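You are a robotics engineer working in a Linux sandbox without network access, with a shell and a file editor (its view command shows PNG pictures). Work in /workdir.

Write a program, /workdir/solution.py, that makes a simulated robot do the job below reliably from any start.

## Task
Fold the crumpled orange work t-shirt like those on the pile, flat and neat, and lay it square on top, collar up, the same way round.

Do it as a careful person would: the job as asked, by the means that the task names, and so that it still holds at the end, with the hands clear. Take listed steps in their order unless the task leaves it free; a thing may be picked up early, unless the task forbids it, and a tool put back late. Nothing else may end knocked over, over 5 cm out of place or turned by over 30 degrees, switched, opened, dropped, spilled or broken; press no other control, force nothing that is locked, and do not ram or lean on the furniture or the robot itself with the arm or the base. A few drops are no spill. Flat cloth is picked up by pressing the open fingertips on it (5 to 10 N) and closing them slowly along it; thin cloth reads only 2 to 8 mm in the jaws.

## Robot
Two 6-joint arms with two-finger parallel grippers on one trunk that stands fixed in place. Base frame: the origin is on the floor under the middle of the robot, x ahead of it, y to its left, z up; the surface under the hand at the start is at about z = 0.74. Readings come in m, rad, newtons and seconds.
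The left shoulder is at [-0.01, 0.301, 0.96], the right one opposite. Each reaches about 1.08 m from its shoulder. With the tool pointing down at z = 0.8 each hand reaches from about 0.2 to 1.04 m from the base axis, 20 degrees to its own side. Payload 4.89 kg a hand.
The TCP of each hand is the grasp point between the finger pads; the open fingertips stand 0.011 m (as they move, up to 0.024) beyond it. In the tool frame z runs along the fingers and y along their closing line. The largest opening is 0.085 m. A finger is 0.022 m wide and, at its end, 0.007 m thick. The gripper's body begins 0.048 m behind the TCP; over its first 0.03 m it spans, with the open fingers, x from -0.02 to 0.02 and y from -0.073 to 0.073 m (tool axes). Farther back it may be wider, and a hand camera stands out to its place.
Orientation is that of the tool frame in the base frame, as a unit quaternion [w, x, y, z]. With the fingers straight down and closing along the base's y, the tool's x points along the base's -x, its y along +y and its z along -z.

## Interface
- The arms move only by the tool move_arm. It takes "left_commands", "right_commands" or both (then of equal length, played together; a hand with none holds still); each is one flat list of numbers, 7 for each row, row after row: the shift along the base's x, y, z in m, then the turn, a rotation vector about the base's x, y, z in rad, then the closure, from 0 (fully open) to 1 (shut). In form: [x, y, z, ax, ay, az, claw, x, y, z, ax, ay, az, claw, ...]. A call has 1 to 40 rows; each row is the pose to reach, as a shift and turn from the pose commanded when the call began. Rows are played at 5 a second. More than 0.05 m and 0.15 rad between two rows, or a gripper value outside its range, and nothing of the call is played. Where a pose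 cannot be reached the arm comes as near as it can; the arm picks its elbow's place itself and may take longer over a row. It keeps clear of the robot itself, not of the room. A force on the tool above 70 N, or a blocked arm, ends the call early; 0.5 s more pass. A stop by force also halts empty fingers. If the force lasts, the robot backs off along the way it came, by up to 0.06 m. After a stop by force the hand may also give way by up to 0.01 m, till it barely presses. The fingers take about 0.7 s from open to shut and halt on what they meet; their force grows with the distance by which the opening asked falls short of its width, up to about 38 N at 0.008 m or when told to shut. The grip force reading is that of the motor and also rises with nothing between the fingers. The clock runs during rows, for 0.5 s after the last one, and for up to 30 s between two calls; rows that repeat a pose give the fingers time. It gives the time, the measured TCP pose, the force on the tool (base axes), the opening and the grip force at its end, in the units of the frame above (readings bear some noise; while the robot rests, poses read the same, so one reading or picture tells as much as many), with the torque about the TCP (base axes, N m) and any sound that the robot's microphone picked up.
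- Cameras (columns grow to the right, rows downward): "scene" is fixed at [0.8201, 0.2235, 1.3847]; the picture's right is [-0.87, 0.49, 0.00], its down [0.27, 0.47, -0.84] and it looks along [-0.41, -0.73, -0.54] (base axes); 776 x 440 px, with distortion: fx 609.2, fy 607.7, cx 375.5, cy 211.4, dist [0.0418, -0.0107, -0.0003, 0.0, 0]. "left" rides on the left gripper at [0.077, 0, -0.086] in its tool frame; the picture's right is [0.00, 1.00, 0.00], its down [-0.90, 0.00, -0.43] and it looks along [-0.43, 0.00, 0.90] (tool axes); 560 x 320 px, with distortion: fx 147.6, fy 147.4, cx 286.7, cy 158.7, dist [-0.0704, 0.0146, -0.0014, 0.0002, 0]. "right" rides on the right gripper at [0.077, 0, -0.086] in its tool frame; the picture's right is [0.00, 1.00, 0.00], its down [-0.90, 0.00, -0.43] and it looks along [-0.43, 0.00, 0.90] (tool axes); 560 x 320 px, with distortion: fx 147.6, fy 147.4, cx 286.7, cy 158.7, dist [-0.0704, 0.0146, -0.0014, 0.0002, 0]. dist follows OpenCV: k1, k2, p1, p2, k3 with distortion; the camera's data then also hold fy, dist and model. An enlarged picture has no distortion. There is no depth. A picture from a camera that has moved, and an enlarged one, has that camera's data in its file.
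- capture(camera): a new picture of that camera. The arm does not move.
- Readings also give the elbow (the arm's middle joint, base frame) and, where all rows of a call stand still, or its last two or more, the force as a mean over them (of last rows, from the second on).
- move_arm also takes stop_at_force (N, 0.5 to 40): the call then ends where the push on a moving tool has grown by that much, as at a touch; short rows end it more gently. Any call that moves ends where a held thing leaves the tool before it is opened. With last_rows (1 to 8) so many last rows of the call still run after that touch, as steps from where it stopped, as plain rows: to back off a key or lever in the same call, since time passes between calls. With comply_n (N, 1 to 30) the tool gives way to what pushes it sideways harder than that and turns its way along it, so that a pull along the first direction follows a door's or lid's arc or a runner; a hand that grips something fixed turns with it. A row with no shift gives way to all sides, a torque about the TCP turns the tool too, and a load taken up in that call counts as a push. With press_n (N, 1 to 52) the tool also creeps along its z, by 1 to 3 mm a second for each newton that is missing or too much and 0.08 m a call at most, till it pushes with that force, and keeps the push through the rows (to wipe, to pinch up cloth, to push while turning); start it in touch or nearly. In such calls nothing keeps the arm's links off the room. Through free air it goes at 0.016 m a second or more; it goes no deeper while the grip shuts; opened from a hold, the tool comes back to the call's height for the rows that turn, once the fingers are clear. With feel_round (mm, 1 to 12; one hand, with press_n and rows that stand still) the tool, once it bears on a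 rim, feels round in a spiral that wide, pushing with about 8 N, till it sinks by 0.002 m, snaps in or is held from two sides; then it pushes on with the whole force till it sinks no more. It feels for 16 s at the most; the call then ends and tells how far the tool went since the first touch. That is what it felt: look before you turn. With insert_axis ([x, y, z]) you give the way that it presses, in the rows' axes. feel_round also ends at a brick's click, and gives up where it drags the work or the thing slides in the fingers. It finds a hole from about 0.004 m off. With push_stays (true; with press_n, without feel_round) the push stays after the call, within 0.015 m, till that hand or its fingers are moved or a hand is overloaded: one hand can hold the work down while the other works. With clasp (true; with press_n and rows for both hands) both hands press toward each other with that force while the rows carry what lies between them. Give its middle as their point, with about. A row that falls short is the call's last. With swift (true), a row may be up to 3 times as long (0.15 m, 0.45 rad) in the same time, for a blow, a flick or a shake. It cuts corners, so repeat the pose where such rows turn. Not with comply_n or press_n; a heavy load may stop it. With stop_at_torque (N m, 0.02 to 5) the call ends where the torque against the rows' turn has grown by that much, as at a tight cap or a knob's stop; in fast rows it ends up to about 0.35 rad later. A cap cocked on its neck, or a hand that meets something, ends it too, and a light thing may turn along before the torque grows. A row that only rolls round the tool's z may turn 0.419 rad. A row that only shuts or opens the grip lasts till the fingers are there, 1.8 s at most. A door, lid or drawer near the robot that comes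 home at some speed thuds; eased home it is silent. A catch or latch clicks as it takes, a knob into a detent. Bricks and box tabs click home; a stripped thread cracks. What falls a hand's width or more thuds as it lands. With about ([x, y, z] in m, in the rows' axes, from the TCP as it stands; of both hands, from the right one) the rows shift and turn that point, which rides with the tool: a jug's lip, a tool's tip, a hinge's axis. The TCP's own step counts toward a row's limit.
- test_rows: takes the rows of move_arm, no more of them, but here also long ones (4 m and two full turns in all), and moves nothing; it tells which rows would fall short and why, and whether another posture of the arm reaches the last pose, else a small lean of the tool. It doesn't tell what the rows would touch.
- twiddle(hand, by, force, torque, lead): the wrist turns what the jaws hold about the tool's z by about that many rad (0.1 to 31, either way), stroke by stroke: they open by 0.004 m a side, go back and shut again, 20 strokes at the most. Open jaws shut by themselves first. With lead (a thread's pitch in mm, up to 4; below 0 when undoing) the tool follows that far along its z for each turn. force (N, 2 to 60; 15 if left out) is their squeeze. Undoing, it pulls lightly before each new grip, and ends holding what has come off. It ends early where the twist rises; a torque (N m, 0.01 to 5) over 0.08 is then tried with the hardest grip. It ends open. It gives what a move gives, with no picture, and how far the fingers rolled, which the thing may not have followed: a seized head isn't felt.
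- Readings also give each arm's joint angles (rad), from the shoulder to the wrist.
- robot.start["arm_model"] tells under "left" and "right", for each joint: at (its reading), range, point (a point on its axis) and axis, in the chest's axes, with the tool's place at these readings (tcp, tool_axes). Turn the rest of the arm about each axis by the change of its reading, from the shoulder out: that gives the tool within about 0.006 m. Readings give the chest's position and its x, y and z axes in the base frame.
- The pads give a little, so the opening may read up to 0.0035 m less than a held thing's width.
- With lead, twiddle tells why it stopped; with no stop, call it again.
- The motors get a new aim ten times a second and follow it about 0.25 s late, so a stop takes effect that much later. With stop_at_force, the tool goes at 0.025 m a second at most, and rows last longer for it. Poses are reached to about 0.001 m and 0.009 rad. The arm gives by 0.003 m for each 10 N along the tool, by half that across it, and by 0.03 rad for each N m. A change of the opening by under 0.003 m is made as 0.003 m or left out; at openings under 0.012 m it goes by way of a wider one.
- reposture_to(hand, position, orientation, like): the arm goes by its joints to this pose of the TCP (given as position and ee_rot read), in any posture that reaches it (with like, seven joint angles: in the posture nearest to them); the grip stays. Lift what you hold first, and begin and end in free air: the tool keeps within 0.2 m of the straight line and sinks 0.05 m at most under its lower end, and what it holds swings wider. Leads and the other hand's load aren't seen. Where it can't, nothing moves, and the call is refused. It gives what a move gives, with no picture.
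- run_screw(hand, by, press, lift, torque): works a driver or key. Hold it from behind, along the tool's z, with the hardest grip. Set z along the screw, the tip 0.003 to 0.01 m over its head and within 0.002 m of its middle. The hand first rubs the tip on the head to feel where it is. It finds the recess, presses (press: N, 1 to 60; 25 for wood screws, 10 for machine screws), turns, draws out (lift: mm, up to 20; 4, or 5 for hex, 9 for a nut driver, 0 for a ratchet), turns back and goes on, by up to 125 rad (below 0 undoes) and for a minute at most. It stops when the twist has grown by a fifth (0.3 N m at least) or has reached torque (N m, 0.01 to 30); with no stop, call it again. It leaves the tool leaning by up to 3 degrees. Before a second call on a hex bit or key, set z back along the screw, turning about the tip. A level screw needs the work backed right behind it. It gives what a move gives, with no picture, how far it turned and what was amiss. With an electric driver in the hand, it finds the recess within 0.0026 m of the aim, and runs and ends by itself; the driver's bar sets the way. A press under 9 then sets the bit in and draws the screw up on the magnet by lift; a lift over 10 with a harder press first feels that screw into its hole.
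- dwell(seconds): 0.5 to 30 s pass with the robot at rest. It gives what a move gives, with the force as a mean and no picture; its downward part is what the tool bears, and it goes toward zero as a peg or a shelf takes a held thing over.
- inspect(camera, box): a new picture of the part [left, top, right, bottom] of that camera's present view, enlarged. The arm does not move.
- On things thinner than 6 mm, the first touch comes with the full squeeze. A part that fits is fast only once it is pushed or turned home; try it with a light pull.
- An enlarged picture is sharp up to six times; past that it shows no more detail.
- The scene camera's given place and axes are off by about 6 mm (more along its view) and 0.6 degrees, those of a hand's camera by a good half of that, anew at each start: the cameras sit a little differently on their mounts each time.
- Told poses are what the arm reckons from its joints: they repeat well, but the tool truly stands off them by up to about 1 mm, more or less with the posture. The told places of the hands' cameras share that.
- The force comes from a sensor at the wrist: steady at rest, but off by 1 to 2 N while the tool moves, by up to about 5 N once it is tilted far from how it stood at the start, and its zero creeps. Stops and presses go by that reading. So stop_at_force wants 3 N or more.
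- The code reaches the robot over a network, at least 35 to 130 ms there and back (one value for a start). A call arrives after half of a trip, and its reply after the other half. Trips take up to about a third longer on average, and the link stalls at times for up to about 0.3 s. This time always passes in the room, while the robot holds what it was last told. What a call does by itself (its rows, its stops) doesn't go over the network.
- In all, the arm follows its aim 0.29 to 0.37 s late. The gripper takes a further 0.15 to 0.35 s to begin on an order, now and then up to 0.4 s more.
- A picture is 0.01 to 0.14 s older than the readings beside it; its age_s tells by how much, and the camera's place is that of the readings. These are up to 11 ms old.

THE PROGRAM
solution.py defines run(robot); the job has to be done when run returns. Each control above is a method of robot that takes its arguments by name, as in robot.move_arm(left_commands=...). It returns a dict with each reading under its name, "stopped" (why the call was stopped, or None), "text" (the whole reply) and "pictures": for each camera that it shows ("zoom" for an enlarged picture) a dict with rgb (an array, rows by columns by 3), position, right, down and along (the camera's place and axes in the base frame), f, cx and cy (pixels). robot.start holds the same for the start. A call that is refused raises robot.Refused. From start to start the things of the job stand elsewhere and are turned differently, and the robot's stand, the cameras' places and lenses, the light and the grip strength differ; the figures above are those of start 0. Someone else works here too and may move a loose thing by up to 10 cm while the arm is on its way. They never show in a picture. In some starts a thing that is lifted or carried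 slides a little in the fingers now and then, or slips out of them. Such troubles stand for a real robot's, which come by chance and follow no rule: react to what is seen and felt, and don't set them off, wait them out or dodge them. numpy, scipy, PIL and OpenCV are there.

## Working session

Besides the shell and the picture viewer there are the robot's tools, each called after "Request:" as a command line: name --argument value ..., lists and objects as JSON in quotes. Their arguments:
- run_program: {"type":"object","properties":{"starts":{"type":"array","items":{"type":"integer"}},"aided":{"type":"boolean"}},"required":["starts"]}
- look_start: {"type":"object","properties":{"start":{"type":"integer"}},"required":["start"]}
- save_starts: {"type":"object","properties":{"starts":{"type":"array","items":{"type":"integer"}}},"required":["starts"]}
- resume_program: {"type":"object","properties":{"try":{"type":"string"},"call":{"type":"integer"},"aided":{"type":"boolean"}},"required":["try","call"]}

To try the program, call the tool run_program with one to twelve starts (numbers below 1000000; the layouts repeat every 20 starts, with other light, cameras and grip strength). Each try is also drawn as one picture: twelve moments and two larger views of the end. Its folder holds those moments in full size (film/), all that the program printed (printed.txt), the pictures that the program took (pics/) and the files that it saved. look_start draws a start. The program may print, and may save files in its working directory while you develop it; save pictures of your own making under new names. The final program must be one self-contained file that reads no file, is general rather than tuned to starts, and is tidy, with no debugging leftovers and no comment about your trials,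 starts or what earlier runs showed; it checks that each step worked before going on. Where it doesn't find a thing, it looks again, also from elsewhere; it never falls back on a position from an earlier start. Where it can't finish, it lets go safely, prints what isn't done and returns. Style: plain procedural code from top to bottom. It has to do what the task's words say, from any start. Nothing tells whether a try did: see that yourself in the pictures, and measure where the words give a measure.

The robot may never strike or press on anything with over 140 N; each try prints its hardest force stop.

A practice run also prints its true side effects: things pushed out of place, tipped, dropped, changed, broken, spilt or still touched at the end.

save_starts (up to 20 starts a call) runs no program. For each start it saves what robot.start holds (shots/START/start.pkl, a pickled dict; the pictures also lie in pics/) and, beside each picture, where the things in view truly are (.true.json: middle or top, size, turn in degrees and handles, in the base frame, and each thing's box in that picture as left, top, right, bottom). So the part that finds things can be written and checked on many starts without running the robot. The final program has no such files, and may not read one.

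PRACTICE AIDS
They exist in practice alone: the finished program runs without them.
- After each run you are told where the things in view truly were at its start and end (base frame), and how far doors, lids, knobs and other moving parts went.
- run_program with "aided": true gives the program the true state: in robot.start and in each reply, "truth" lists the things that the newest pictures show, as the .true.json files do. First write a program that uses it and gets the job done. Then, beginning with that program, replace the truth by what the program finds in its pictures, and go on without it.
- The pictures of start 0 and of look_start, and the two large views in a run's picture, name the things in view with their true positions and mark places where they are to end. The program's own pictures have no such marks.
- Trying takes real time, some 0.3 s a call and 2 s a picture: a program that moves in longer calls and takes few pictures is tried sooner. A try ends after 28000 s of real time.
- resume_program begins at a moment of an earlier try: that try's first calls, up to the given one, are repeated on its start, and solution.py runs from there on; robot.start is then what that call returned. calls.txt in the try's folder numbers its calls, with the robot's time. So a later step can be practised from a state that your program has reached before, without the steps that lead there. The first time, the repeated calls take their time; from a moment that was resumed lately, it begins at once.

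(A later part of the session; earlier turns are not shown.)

View /workdir/pics/o1.png

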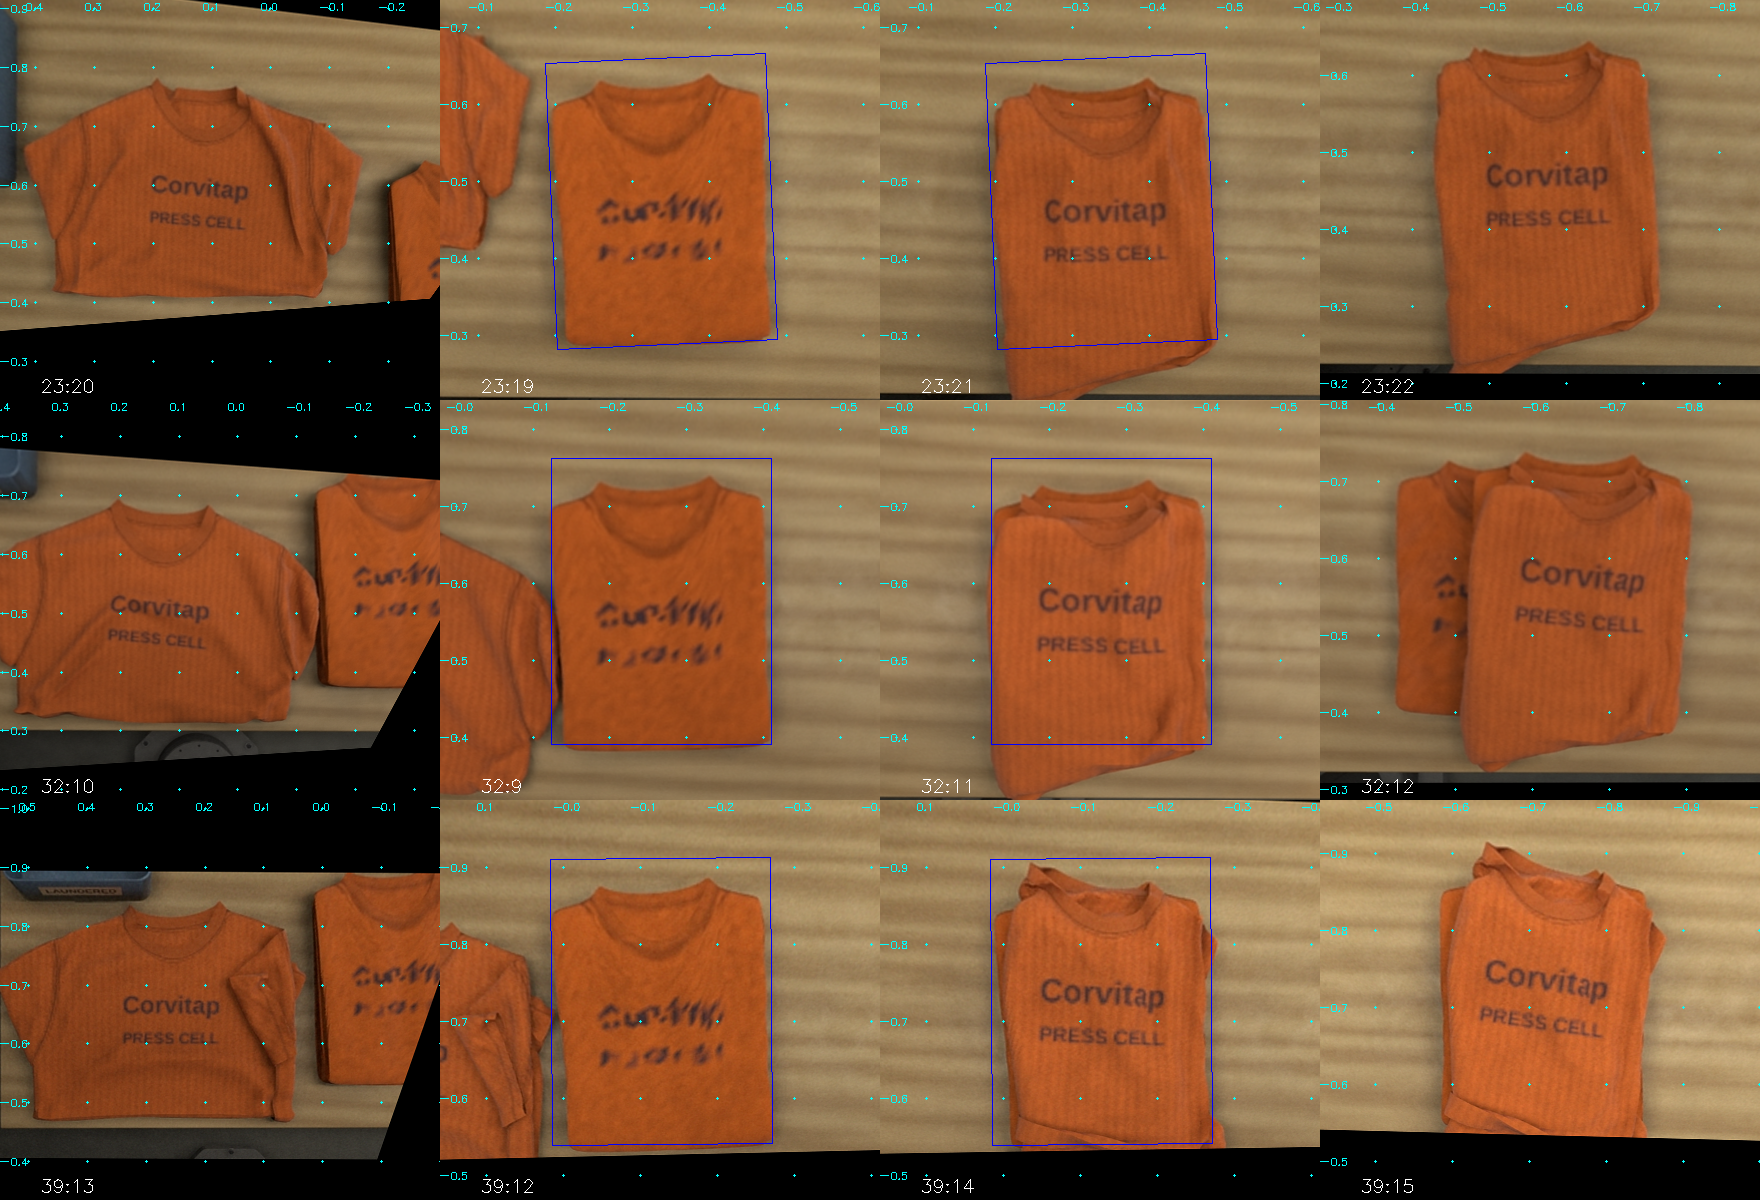

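```bash
cd /workdir; ls; ls dev runs | head -100; wc -l dev/*.py; cat dev/mk.sh; cat dev/head.py dev/devlog.py
```

```text
dev
pics
runs
shots
solution.py
start0
dev:
cs.py
devlog.py
e1.py
e10.py
e11.py
e12.py
e13.py
e2.py
e3.py
e4.py
e5.py
e6.py
e7.py
e8.py
e9.py
fake.py
head.py
job.py
lg.py
lib0.py
m1.py
mk.sh
move.py
move_v1.py
o3.py
o4.py
pk.py
see.py
see_old.py
see_v1.py
sheet.py
show.py
t_fit.py
t_room.py
vis.py

runs:
002_start1
003_start2
004_start11
004_start16
004_start2
005_start11
005_start14
005_start16
005_start17
005_start18
005_start2
006_start11
007_start11
008_start11
009_start11
010_start11
011_start11
012_start11
013_start11
014_start11
015_start11
016_start0
016_start1
016_start10
016_start12
016_start13
016_start14
016_start19
016_start3
016_start4
016_start6
016_start7
016_start8
017_start20
017_start21
017_start23
017_start24
017_start27
017_start28
017_start30
017_start31
017_start32
017_start33
017_start34
017_start39
    15 dev/cs.py
    22 dev/devlog.py
    22 dev/e1.py
    29 dev/e10.py
    65 dev/e11.py
    67 dev/e12.py
    16 dev/e13.py
    28 dev/e2.py
    33 dev/e3.py
    18 dev/e4.py
    13 dev/e5.py
    15 dev/e6.py
    55 dev/e7.py
    55 dev/e8.py
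    65 dev/e9.py
    24 dev/fake.py
    19 dev/head.py
   344 dev/job.py
    17 dev/lg.py
   285 dev/lib0.py
    10 dev/m1.py
   207 dev/move.py
   167 dev/move_v1.py
    11 dev/o3.py
    10 dev/o4.py
    22 dev/pk.py
   251 dev/see.py
   113 dev/see_old.py
   171 dev/see_v1.py
    18 dev/sheet.py
     6 dev/show.py
    17 dev/t_fit.py
    13 dev/t_room.py
    29 dev/vis.py
  2252 total
#!/bin/bash
cd /workdir/dev; cat head.py devlog.py see.py move.py "$@" > ../solution.py; python3 -c "import ast;ast.parse(open('/workdir/solution.py').read())"
"""Spreads a crumpled t-shirt, folds it and lays it on the pile."""
import re
import time, pickle  # DEV

import cv2
import numpy as np
from scipy.spatial import cKDTree
from scipy.spatial.transform import Rotation

HANDS = ("left", "right")
SIDE = {"left": 1, "right": -1}
OTHER = {"left": "right", "right": "left"}
ARM_BASE = {"left": np.array([0.06, 0.42]), "right": np.array([0.06, -0.42])}
TABLE = 0.74
PILE_TOP, PILE_WIDTH, PILE_LENGTH = 0.779, 0.286, 0.372
FOLD_AT = 0.303

# What the program knows: the robot, its last reply, the commanded poses and what has been seen of the room.
S = {}


def log(*a):  # DEV
    print(*[np.round(x, 3).tolist() if isinstance(x, (np.ndarray, np.floating, float)) else x for x in a], file=S["log"], flush=True)  # DEV
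def truth(r=None):  # DEV
    t = [x for x in (r or S["last"]).get("truth", []) if "work" in x["name"]]  # DEV
    return t[0] if t else None  # DEV
def status(tag):  # DEV
    r = S["last"]  # DEV
    log(f"[{tag}] real {time.time()-S['t0']:.0f} call {S['calls']} clk {r['clock']} stop {r['stopped']}", *[f"| {h[0]} {r[h+'_position']} F{r[h+'_ft_force']} w{r[h+'_gripper_width']} g{r[h+'_finger_force']}" for h in HANDS])  # DEV
def keep(name, p):  # DEV
    S["n"] += 1  # DEV
    pickle.dump(p, open(f"p{S['n']:02d}_{name}.pkl", "wb"))  # DEV
    return p  # DEV
def shot(cam, name):  # DEV
    return keep(name, S["robot"].capture(camera=cam)["pictures"][cam])  # DEV
class Counted:  # DEV
    def __init__(self, robot): self.robot, self.start, self.Refused = robot, robot.start, robot.Refused  # DEV
    def __getattr__(self, name):  # DEV
        S["calls"] += 1  # DEV
        if S["calls"] > 900 or time.time() - S["t0"] > LIMIT: raise SystemError("watchdog")  # DEV
        return getattr(self.robot, name)  # DEV
```

```bash
cd /workdir; cat dev/see.py
```

```text
# ---------------------------------------------------------------- seeing

RES = 0.002
X_TOP, Y_LEFT, ROWS, COLS = 1.3, 1.3, 600, 1300


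def spin(a):
    return np.array([[np.cos(a), -np.sin(a)], [np.sin(a), np.cos(a)]])


def place(pose, uv):
    return np.asarray(uv, float) @ spin(pose[2]).T + pose[:2]


def unplace(pose, xy):
    return (np.asarray(xy, float) - pose[:2]) @ spin(pose[2])


def project(pic, points):
    d = np.asarray(points, float) - pic["position"]
    depth = np.maximum(d @ pic["along"], 1e-3)
    x, y = d @ pic["right"] / depth, d @ pic["down"] / depth
    r2 = x * x + y * y
    ok = (depth > 0.01) & (r2 < 6)
    if "dist" in pic:
        k1, k2, p1, p2, k3 = pic["dist"]
        r2 = np.minimum(r2, 6)
        g = 1 + k1 * r2 + k2 * r2 ** 2 + k3 * r2 ** 3
        x, y = x * g + 2 * p1 * x * y + p2 * (r2 + 2 * x * x), y * g + p1 * (r2 + 2 * y * y) + 2 * p2 * x * y
    return np.where(ok, pic["f"] * x + pic["cx"], -999), np.where(ok, pic.get("fy", pic["f"]) * y + pic["cy"], -999)


def to_cell(xy):
    xy = np.asarray(xy, float)
    return np.stack([(Y_LEFT - xy[..., 1]) / RES, (X_TOP - xy[..., 0]) / RES], -1)


def to_world(cell):
    cell = np.asarray(cell, float)
    return np.stack([X_TOP - cell[..., 1] * RES, Y_LEFT - cell[..., 0] * RES], -1)


GRID = to_world(np.stack(np.meshgrid(np.arange(COLS), np.arange(ROWS)), -1))


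def top_view(pic, z):
    """The picture as a map of the level z, seen from straight above."""
    u, v = project(pic, np.dstack([GRID, np.full((ROWS, COLS), z)]))
    return cv2.remap(np.ascontiguousarray(pic["rgb"]), u.astype(np.float32), v.astype(np.float32), cv2.INTER_LINEAR).astype(np.float32)


def orange(view):
    """Where the map shows orange cloth; the edge is put half way between its colour and that of the wood."""
    r, g, b = cv2.split(cv2.GaussianBlur(view, (0, 0), 0.8) + 1)
    red = (r - g) / (r + g)
    sure = (red > 0.24) & (r > 2 * b) & (r > 30)
    near = cv2.dilate(sure.astype(np.uint8), np.ones((9, 9), np.uint8)) > 0
    around = (cv2.dilate(sure.astype(np.uint8), np.ones((41, 41), np.uint8)) > 0) & ~near & (r > 60) & (r > b)
    if sure.sum() < 200 or around.sum() < 200:
        return sure
    return near & (r > 30) & (red > min(0.26, (np.median(red[sure]) + np.median(red[around])) / 2))


def blobs(mask, least=0.004):
    """Outlines of the mask's patches in the base frame, the largest first."""
    mask = cv2.morphologyEx(mask.astype(np.uint8), cv2.MORPH_CLOSE, np.ones((3, 3), np.uint8))
    found = [to_world(c[:, 0]) for c in cv2.findContours(mask, cv2.RETR_EXTERNAL, cv2.CHAIN_APPROX_NONE)[0]]
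    return sorted([c for c in found if area(c) > least], key=lambda c: -area(c))


def area(ring):
    return cv2.contourArea(np.asarray(ring, np.float32))


def fill(ring):
    return cv2.fillPoly(np.zeros((ROWS, COLS), np.uint8), [np.round(to_cell(ring)).astype(np.int32)], 1) > 0


def resample(ring, step):
    ring = np.vstack([ring, ring[:1]])
    s = np.r_[0, np.cumsum(np.linalg.norm(np.diff(ring, axis=0), axis=1))]
    t = np.arange(0, s[-1], step)
    return np.c_[np.interp(t, s, ring[:, 0]), np.interp(t, s, ring[:, 1])]


def outward(ring):
    d = np.roll(ring, -1, 0) - np.roll(ring, 1, 0)
    turn = np.sum(ring[:, 0] * np.roll(ring[:, 1], -1) - ring[:, 1] * np.roll(ring[:, 0], -1))
    return np.sign(turn) * np.c_[d[:, 1], -d[:, 0]] / np.maximum(np.linalg.norm(d, axis=1), 1e-9)[:, None]


# The shirt's cut: u runs across it from the middle, v from the hem to the collar.
HALF_CUT = [(0.24, 0), (0.24, 0.39), (0.287, 0.382), (0.358, 0.51), (0.195, 0.612), (0.084, 0.662), (0.069, 0.678), (0.04, 0.661)]
STEP = 0.007
CUT = resample(np.array(HALF_CUT + [(0, 0.655)] + [(-u, v) for u, v in HALF_CUT[::-1]]), STEP)
CUT_OUT = outward(CUT)
CUT_WORTH = np.where(CUT[:, 1] > 0.65, 3.0, np.where(CUT[:, 1] > 0.375, 1.0, 0.6))
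KNOTS = np.array([(u, v) for u in np.arange(-0.36, 0.37, 0.12) for v in np.arange(0, 0.73, 0.12) if abs(u) < 0.3 or 0.3 < v < 0.65])


def bends(uv):
    """The ways in which the cloth may give at these points of the cut, each at its usual size."""
    uv = np.atleast_2d(uv)
    bumps = np.exp(-np.sum((uv[:, None] - KNOTS) ** 2, -1) / (2 * 0.11 ** 2))
    return np.c_[0.008 * bumps, 0.03 * uv[:, 0], 0.03 * (uv[:, 1] - 0.35)]


CUT_BENDS = bends(CUT)


def on_table(fit, uv):
    """Where a point of the cut lies."""
    return place(fit["pose"], uv + (bends(uv) @ fit["bend"]).reshape(np.shape(uv)))


def snug(pose, pts, normals):
    """Lays the cut, slightly bent, along an outline, and scores how much of it is met."""
    count = CUT_BENDS.shape[1]
    bend = np.zeros((count, 2))
    for width in np.repeat([0.03, 0.02, 0.014, 0.01, 0.007], 3):
        q, qn = unplace(pose, pts), normals @ spin(pose[2])
        cut = CUT + CUT_BENDS @ bend
        out = outward(cut)
        i = cKDTree(np.c_[cut, 0.02 * out]).query(np.c_[q, 0.02 * qn])[1]
        n, gap = out[i], q - cut[i]
        off = np.sum(gap * n, 1)
        dist = np.hypot(off, np.maximum(0, np.linalg.norm(gap, axis=1) - STEP))
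        met = np.exp(-0.5 * (dist / width) ** 2) * np.clip(np.sum(qn * n, 1), 0, 1) ** 4
        w = met * CUT_WORTH[i] / (0.004 + 0.6 * width) ** 2
        J = np.c_[n, q[:, 0] * n[:, 1] - q[:, 1] * n[:, 0], CUT_BENDS[i] * n[:, :1], CUT_BENDS[i] * n[:, 1:]]
        stiff = np.r_[1e3, 1e3, 1e2, np.ones(2 * count)]
        step = np.linalg.solve(J.T @ (J * w[:, None]) + np.diag(stiff), J.T @ (w * off) - np.r_[0, 0, 0, bend.T.ravel()])
        pose = np.r_[place(pose, step[:2]), pose[2] + step[2]]
        bend = bend + step[3:].reshape(2, -1).T
    dist, j = cKDTree(cut).query(q)
    beyond = (np.sum((q - cut[j]) * out[j], 1) > 0) * np.clip(dist / 0.03 - 0.5, 0, 1)
    score = STEP * np.sum(met * CUT_WORTH[i] - beyond) - 0.008 * np.sum(bend ** 2)
    shown = cKDTree(np.c_[q, 0.012 * qn]).query(np.c_[cut, 0.012 * out])[0] < 0.012
    return {"pose": pose, "bend": bend, "score": score, "shown": shown}


def fit_shirt(ring):
    """The place of the cut that explains most of an outline: its edges vote, and the best guesses are refined."""
    pts = resample(ring, STEP)
    normals, middle, cell = outward(pts), pts.mean(0), 0.012
    guesses = []
    for a in np.radians(np.arange(0, 360, 6)):
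        i, j = np.nonzero(normals @ spin(a) @ CUT_OUT.T > 0.93)
        shift = pts[i] - middle - (CUT[j] - [0, 0.35]) @ spin(a).T
        votes = np.histogram2d(*shift.T, bins=60, range=[[-30 * cell, 30 * cell]] * 2, weights=CUT_WORTH[j])[0]
        votes = cv2.GaussianBlur(votes, (0, 0), 1.3)
        at = np.unravel_index(votes.argmax(), votes.shape)
        guesses.append((votes.max(), np.r_[middle + (np.array(at) - 29.5) * cell - spin(a) @ [0, 0.35], a]))
    fits = [snug(pose, pts, normals) for _, pose in sorted(guesses, key=lambda g: -g[0])[:20]]
    return max(fits, key=lambda f: f["score"])


def shown(fit, u_from, u_to, v_from, v_to):
    """The share of this stretch of the cut's edge that the outline shows."""
    u, v = CUT.T
    return fit["shown"][(u >= min(u_from, u_to)) & (u <= max(u_from, u_to)) & (v >= v_from) & (v <= v_to)].mean()


def print_area(view, chest):
    """The area of dark lettering within an outline."""
    inside = cv2.erode(chest.astype(np.uint8), np.ones((7, 7), np.uint8)) > 0
    if inside.sum() < 100:
        return 0.0
    r, _, b = (view[inside] + 1).T
    return RES ** 2 * np.sum((r < 0.85 * np.median(r)) & (b / r > 1.5 * np.median(b / r)))


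def inset(ring, xy, depth):
    """The point nearest to xy that lies at least this deep within an outline."""
    inner = GRID[cv2.distanceTransform(fill(ring).astype(np.uint8), cv2.DIST_L2, 5) * RES >= depth]
    return inner[np.linalg.norm(inner - xy, axis=1).argmin()]


def tip(ring, toward):
    """A spot just within the outline's farthest point on the table in a direction."""
    cloth = GRID[fill(ring) & (GRID[..., 0] > S["front"] + 0.02)]
    end = cloth[(cloth @ toward).argmax()]
    return cloth[np.linalg.norm(cloth - end, axis=1) < 0.04].mean(0)


def pile_in(pic):
    """The pile's pose, with v toward its collar, where the picture shows it clear of other cloth."""
    for ring in blobs(orange(top_view(pic, PILE_TOP - 0.004)), 0.07):
        corners = cv2.boxPoints(cv2.minAreaRect(ring.astype(np.float32))).astype(float)
        across, along = sorted([corners[1] - corners[0], corners[2] - corners[1]], key=np.linalg.norm)
        size = np.linalg.norm([across, along], axis=1)
        if np.abs(size - [PILE_WIDTH, PILE_LENGTH]).max() > 0.04 or area(ring) < 0.85 * size.prod():
            continue
        pose = np.r_[corners.mean(0), np.arctan2(-along[0], along[1])]
        u, v = unplace(pose, ring).T
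        if np.ptp(u[v > size[1] / 2 - 0.02]) > np.ptp(u[v < 0.02 - size[1] / 2]):
            pose[2] += np.pi
            u, v = -u, -v
        sides = [np.polyfit(v[pick], u[pick], 1) for pick in ((s * u > 0.1) & (np.abs(v + 0.02) < 0.13) for s in (-1, 1))]
        end = np.polyfit(u[(v < -0.14) & (np.abs(u) < 0.11)], v[(v < -0.14) & (np.abs(u) < 0.11)], 1)
        middle = place(pose, [(sides[0][1] + sides[1][1]) / 2, end[1] + PILE_LENGTH / 2])
        turn = pose[2] + (end[0] - sides[0][0] - sides[1][0]) / 3
        return np.r_[middle, np.arctan2(np.sin(turn), np.cos(turn))]
    return None


def pile_cover(pic):
    """What the pile hides of the table's map in this picture."""
    foot = place(S["pile"], [(i * (PILE_WIDTH / 2 + 0.018), j * (PILE_LENGTH / 2 + 0.018)) for i in (-1, 1) for j in (-1, 1)])
    eye = np.asarray(pic["position"])
    top = eye[:2] + (foot - eye[:2]) * (eye[2] - TABLE) / (eye[2] - PILE_TOP)
    return fill(cv2.convexHull(np.vstack([foot, top]).astype(np.float32))[:, 0])


def cloth_in(pic):
    """The table's map from a picture, and the outline of the loose shirt in it (None if it shows none)."""
    view = top_view(pic, TABLE + 0.005)
    found = blobs(orange(view) & ~pile_cover(pic))
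    return view, found[0] if found else None


def room_in(pic):
    """The x of the table's front edge, and the near right corner of the bin on it."""
    r, _, b = cv2.split(cv2.GaussianBlur(top_view(pic, TABLE), (0, 0), 2) + 1)
    warmth = (r - b) / (r + b)
    top = blobs((warmth > 0.13) & (r > 40))[0]
    front = np.percentile(top[np.abs(top[:, 1] - S["pile"][1] - 0.2) < 0.3, 0], 20)
    x, y = GRID[..., 0], GRID[..., 1]
    blue = blobs((warmth < -0.1) & (b > 35) & (x > front) & (x < front + 0.68) & (y > S["pile"][1]), 0.02)
    return front, blue[0].min(0) if blue else np.array([front, top[:, 1].max()])


def halved(ring, pose):
    """Measures the shirt folded in half near this pose: a frame on the fold below the collar, and the length."""
    u, v = unplace(pose, ring).T
    along_fold = (np.abs(u) < 0.18) & (v < 0.12)
    if along_fold.sum() < 100 or v.max() < 0.3:
        return None
    slope, level = np.polyfit(u[along_fold], v[along_fold], 1)
    rough = np.std(v[along_fold] - slope * u[along_fold])
    pose = np.r_[place(pose, [0, level]), pose[2] + np.arctan(slope)]
    pts = resample(ring, STEP)
    upper = unplace(pose, pts)[:, 1] > 0.24
    fit = snug(np.r_[place(pose, [0, -FOLD_AT]), pose[2]], pts[upper], outward(pts)[upper])
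    collar = unplace(pose, on_table(fit, np.array([0, 0.66])))
    pose[:2] = place(pose, [collar[0], 0])
    u, v = unplace(pose, ring).T
    near_fold = u[(v > 0.015) & (v < 0.045)]
    return {"pose": pose, "length": v[np.abs(u) < 0.1].max(), "rough": rough, "sides": np.array([-near_fold.min(), near_fold.max()]),
            "collar": shown(fit, -0.11, 0.11, 0.64, 0.7), "shoulders": v[np.abs(np.abs(u) - 0.18) < 0.04].max()}
```

```bash
cd /workdir; cat dev/move.py
```

```text
# ---------------------------------------------------------------- moving

def begin(robot):
    S.update(log=open("log.txt", "w"), t0=time.time(), n=0, calls=0); robot = Counted(robot)  # DEV
    S.update(robot=robot, last=robot.dwell(seconds=0.5), pos={}, rot={}, claw={})
    for h in HANDS:
        adopt_pose(h)
        S["claw"][h] = float(np.clip(1 - S["last"][h + "_gripper_width"] / 0.085, 0, 1))
        if S["claw"][h] > 0.85: S["claw"][h] = 1.0  # DEV


def adopt_pose(h):
    w, x, y, z = S["last"][h + "_ee_rot"]
    S["pos"][h], S["rot"][h] = np.array(S["last"][h + "_position"], float), Rotation.from_quat([x, y, z, w])


def tool(yaw=0.0, tilt=0.0, toward=0.0):
    """Fingers down and turned by yaw, then leaned by tilt so that they point toward an azimuth (degrees)."""
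    a = np.radians(toward)
    lean = Rotation.from_rotvec(np.radians(tilt) * np.array([np.sin(a), -np.cos(a), 0]))
    return lean * Rotation.from_euler("z", yaw, degrees=True) * Rotation.from_quat([0, 1, 0, 0])


def strain(h, pos, rot):
    """By how much the wrist is too far from its shoulder, or too near it, for this pose."""
    along = rot.apply([0, 0, 1])
    wrist = np.asarray(pos) - 0.242 * along
    d = wrist[:2] - ARM_BASE[h]
    r = max(np.linalg.norm(d), 0.14)
    a = np.arctan2(d[1], d[0]) + SIDE[h] * np.arcsin(0.134 / r)
    link = np.cross(along, [-np.sin(a), np.cos(a), 0])
    link /= max(np.linalg.norm(link), 1e-6)
    span = np.hypot(np.sqrt(r * r - 0.134 ** 2) - 0.1 * (link[0] * np.cos(a) + link[1] * np.sin(a)), wrist[2] - 0.1 * link[2] - 0.96)
    return max(0, span - 0.795, 0.34 - np.hypot(r, max(0, wrist[2] - 1.15)))


def aim(h, pos, yaw, claw=None):
    """A waypoint that puts the shut fingertips at pos, as nearly straight down as the arm's reach allows."""
    d = np.asarray(pos)[:2] - ARM_BASE[h]
    tilts = range(0, 91, 3) if np.linalg.norm(d) > 0.4 else range(0, -46, -3)
    rots = [tool(yaw, t, np.degrees(np.arctan2(d[1], d[0]))) for t in tilts]
    return min([(pos - rot.apply([0, 0, 0.024]), rot, claw) for rot in rots], key=lambda w: strain(h, *w[:2]))


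def play(paths, **options):
    """Plays a list of (position, rotation, closure) for each hand; a row that falls short is passed over."""
    count, done = len(next(iter(paths.values()))), 0
    while done < count:
        lead = route({h: [path[done]] for h, path in paths.items()})
        rows = {h: (lead[h] + path[done + 1:])[:40] for h, path in paths.items()}
        commands = {h + "_commands": [float(v) for pos, rot, claw in rows[h] for v in (*(pos - S["pos"][h]), *(rot * S["rot"][h].inv()).as_rotvec(), claw)] for h in rows}
        reply = S["last"] = S["robot"].move_arm(**commands, **options)
        short = [int(row) for key in reply if "out of reach" in key for row in re.findall(r"row (\d+)", str(reply[key]))]
        for key in reply:  # DEV
            if "reach" in key or "sound" in key: log("    !", key[:12], str(reply[key])[:120], [np.round(reply[h + "_position"], 3).tolist() for h in paths])  # DEV
        for h in paths:
            played = min([len(rows[h])] + short)
            S["pos"][h], S["rot"][h], S["claw"][h] = rows[h][played - 1]
            if short or reply["stopped"] or "press_n" in options:
                adopt_pose(h)
        if reply["stopped"]:
            log("    ! stopped", reply["stopped"])  # DEV
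            return False
        done += max(1, played + 1 - len(lead[h]))
    return not short


def route(goals, step=0.048):
    """Rows along waypoints (position, rotation, closure), equally many for each hand; None keeps a value."""
    here = {h: (S["pos"][h], S["rot"][h], S["claw"][h]) for h in goals}
    paths = {h: [] for h in goals}
    for k in range(max(len(way) for way in goals.values())):
        there, turn, count = {}, {}, 1
        for h, way in goals.items():
            asked = (list(way[k] if k < len(way) else ()) + [None] * 3)[:3]
            there[h] = [old if new is None else new for old, new in zip(here[h], asked)]
            there[h][0] = np.array(there[h][0], float)
            turn[h] = (there[h][1] * here[h][1].inv()).as_rotvec()
            count = max(count, int(np.ceil(max(np.linalg.norm(there[h][0] - here[h][0]) / step, np.linalg.norm(turn[h]) / 0.14) - 1e-6)))
        for h in goals:
            (p0, r0, c0), (p1, _, c1) = here[h], there[h]
            paths[h] += [(p0 + (p1 - p0) * f, Rotation.from_rotvec(turn[h] * f) * r0, float(np.clip(c0 + (c1 - c0) * f, 0, 1))) for f in np.arange(1, count + 1) / count]
        here = there
    return paths


def go(goals, step=0.048, **options):
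    return play(route(goals, step), **options)


def raised(h, z):
    """A waypoint straight above the hand, at least at the height z."""
    return (np.r_[S["pos"][h][:2], max(z, S["pos"][h][2])],)


def holds(h):
    return S["last"][h + "_gripper_width"] > 0.0012


def let_go(hands, claw=0.4):
    go({h: [(None, None, claw), ()] for h in hands})


def fingertips(claw):
    """How far the fingertips stand beyond the TCP at this closure."""
    s = (0.0425 * (1 - claw) - 0.0048) / 0.05715
    return 0.024 - 0.05715 * (1 - np.sqrt(1 - s * s))


def bearing(h, xy):
    """The yaw in degrees at which the arm's last joint stands in the middle of its range."""
    d = np.asarray(xy)[:2] - ARM_BASE[h]
    return np.degrees(np.arctan2(d[1], d[0]) + SIDE[h] * np.arcsin(min(1, 0.134 / np.linalg.norm(d))))


def pinch_pose(h, xy, yaw):
    """The rotation, yaw and strain of the pose nearest to the wanted yaw in which both fingertips meet the table."""
    best = None
    for more in range(-90, 91, 15):
        for tilt in range(-45, 46, 5):
            rot = tool(yaw + more, tilt, yaw + more)
            short = strain(h, np.r_[xy, TABLE + 0.05] - 0.024 * rot.apply([0, 0, 1]), rot) + (abs(yaw + more - bearing(h, xy)) > 165)
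            cost = abs(more) + 0.6 * abs(tilt) + 5000 * short
            if best is None or cost < best[0]:
                best = (cost, rot, yaw + more, short)
    return best[1:]


def reachable(h, xy):
    return pinch_pose(h, xy, 0)[2] < 0.01


def pinch(spots, level=TABLE, claw=0.55):
    """Presses the parted fingertips on the cloth at each hand's (xy, rotation) and closes them slowly."""
    def over(h, up):
        xy, rot = spots[h]
        return np.r_[xy, level + up + 0.011 * abs(rot.apply([1, 0, 0])[2])] - fingertips(claw) * rot.apply([0, 0, 1])

    go({h: [raised(h, 0.92), (over(h, 0.14) - 0.03 * rot.apply([0, 0, 1]) * [1, 1, 0], rot, claw), (over(h, 0.04),), ()] for h, (_, rot) in spots.items()})
    if any(np.linalg.norm(S["last"][h + "_position"] - over(h, 0.04)) > 0.015 for h in spots):
        status("pinch not reached")  # DEV
        return False
    go({h: [(over(h, 0.006),)] for h in spots}, step=0.02, stop_at_force=8)
    play({h: [(S["pos"][h], S["rot"][h], c) for c in [claw, *np.linspace(claw, 1, 6), 1.0]] for h in spots}, press_n=7)
    status("pinched")  # DEV
    return all(holds(h) for h in spots)


def take_line(a, b):
    """Pinches a with the left hand and b with the right, closing across the line between them; None if it fails."""
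    turn = np.degrees(np.arctan2(b[0] - a[0], a[1] - b[1]))
    spots = dict(zip(HANDS, (a, b)))
    poses = {h: pinch_pose(h, p, turn + (90 if abs(turn + 90 - bearing(h, p)) < 140 else -90)) for h, p in spots.items()}
    log("take", a, b, turn, np.array([poses[h][1:] for h in HANDS]))  # DEV
    if not pinch({h: (spots[h], poses[h][0]) for h in HANDS}):
        return None
    return {"middle": (a + b) / 2, "turn": turn, "length": np.linalg.norm(a - b), "yaw": {h: poses[h][1] - turn for h in HANDS}}


def carry(line, stations, step=0.048):
    """Moves the held line through stations of (x, y, height, turn in degrees, added length); tells if both hands still hold."""
    ways = {h: [] for h in HANDS}
    for x, y, z, turn, more in stations:
        for h in HANDS:
            xy = [x, y] + spin(np.radians(turn)) @ [0, SIDE[h] * (line["length"] + more) / 2]
            ways[h].append(aim(h, np.r_[xy, z], line["yaw"][h] + turn, 1.0))
    go(ways, step)
    return all(holds(h) for h in HANDS) and not S["last"]["stopped"]


def between(a, b, count):
    return list(np.linspace(a, b, count + 1)[1:])


def lift(line, station):
    """The stations that raise a freshly pinched line to the given one."""
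    low = np.array([*line["middle"], TABLE + 0.11, line["turn"], 0])
    return [low] + between(low, station, 4)


def lay(line, lead_in, drop, x_from, x_to, y, taut):
    """Lets the held cloth hang free, draws it from x_from to x_to while it sinks onto the table, and lets go."""
    first = np.array([x_from, y, TABLE + drop + 0.01, 0, taut])
    if not carry(line, lead_in + between(lead_in[-1], first + [0, 0, 0.02, 0, 0], 2) + [first] * 3):
        return False
    status("hanging")  # DEV
    last = np.array([x_to - 0.025 * np.sign(x_to - x_from), y, TABLE + 0.03, 0, taut])
    if not carry(line, between(first, last, 5) + [(x_to, y, TABLE + 0.016, 0, 0)] * 2):
        return False
    status("down")  # DEV
    let_go(HANDS)
    return True


def fingertip(h):
    return S["pos"][h] + S["rot"][h].apply([0, 0, 0.024])


def sweep(h, points, yaw, claw):
    """Waypoints that take one hand's fingertips through these points."""
    points = [fingertip(h)] + [np.array(p, float) for p in points]
    return [aim(h, p, yaw, claw) for a, b in zip(points, points[1:]) for p in between(a, b, 1 + int(np.linalg.norm(b - a) / 0.19))]


def parked(h):
    return [raised(h, 0.95), ([0.42, SIDE[h] * 0.62, 1.15], tool(), 0.0)]
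```

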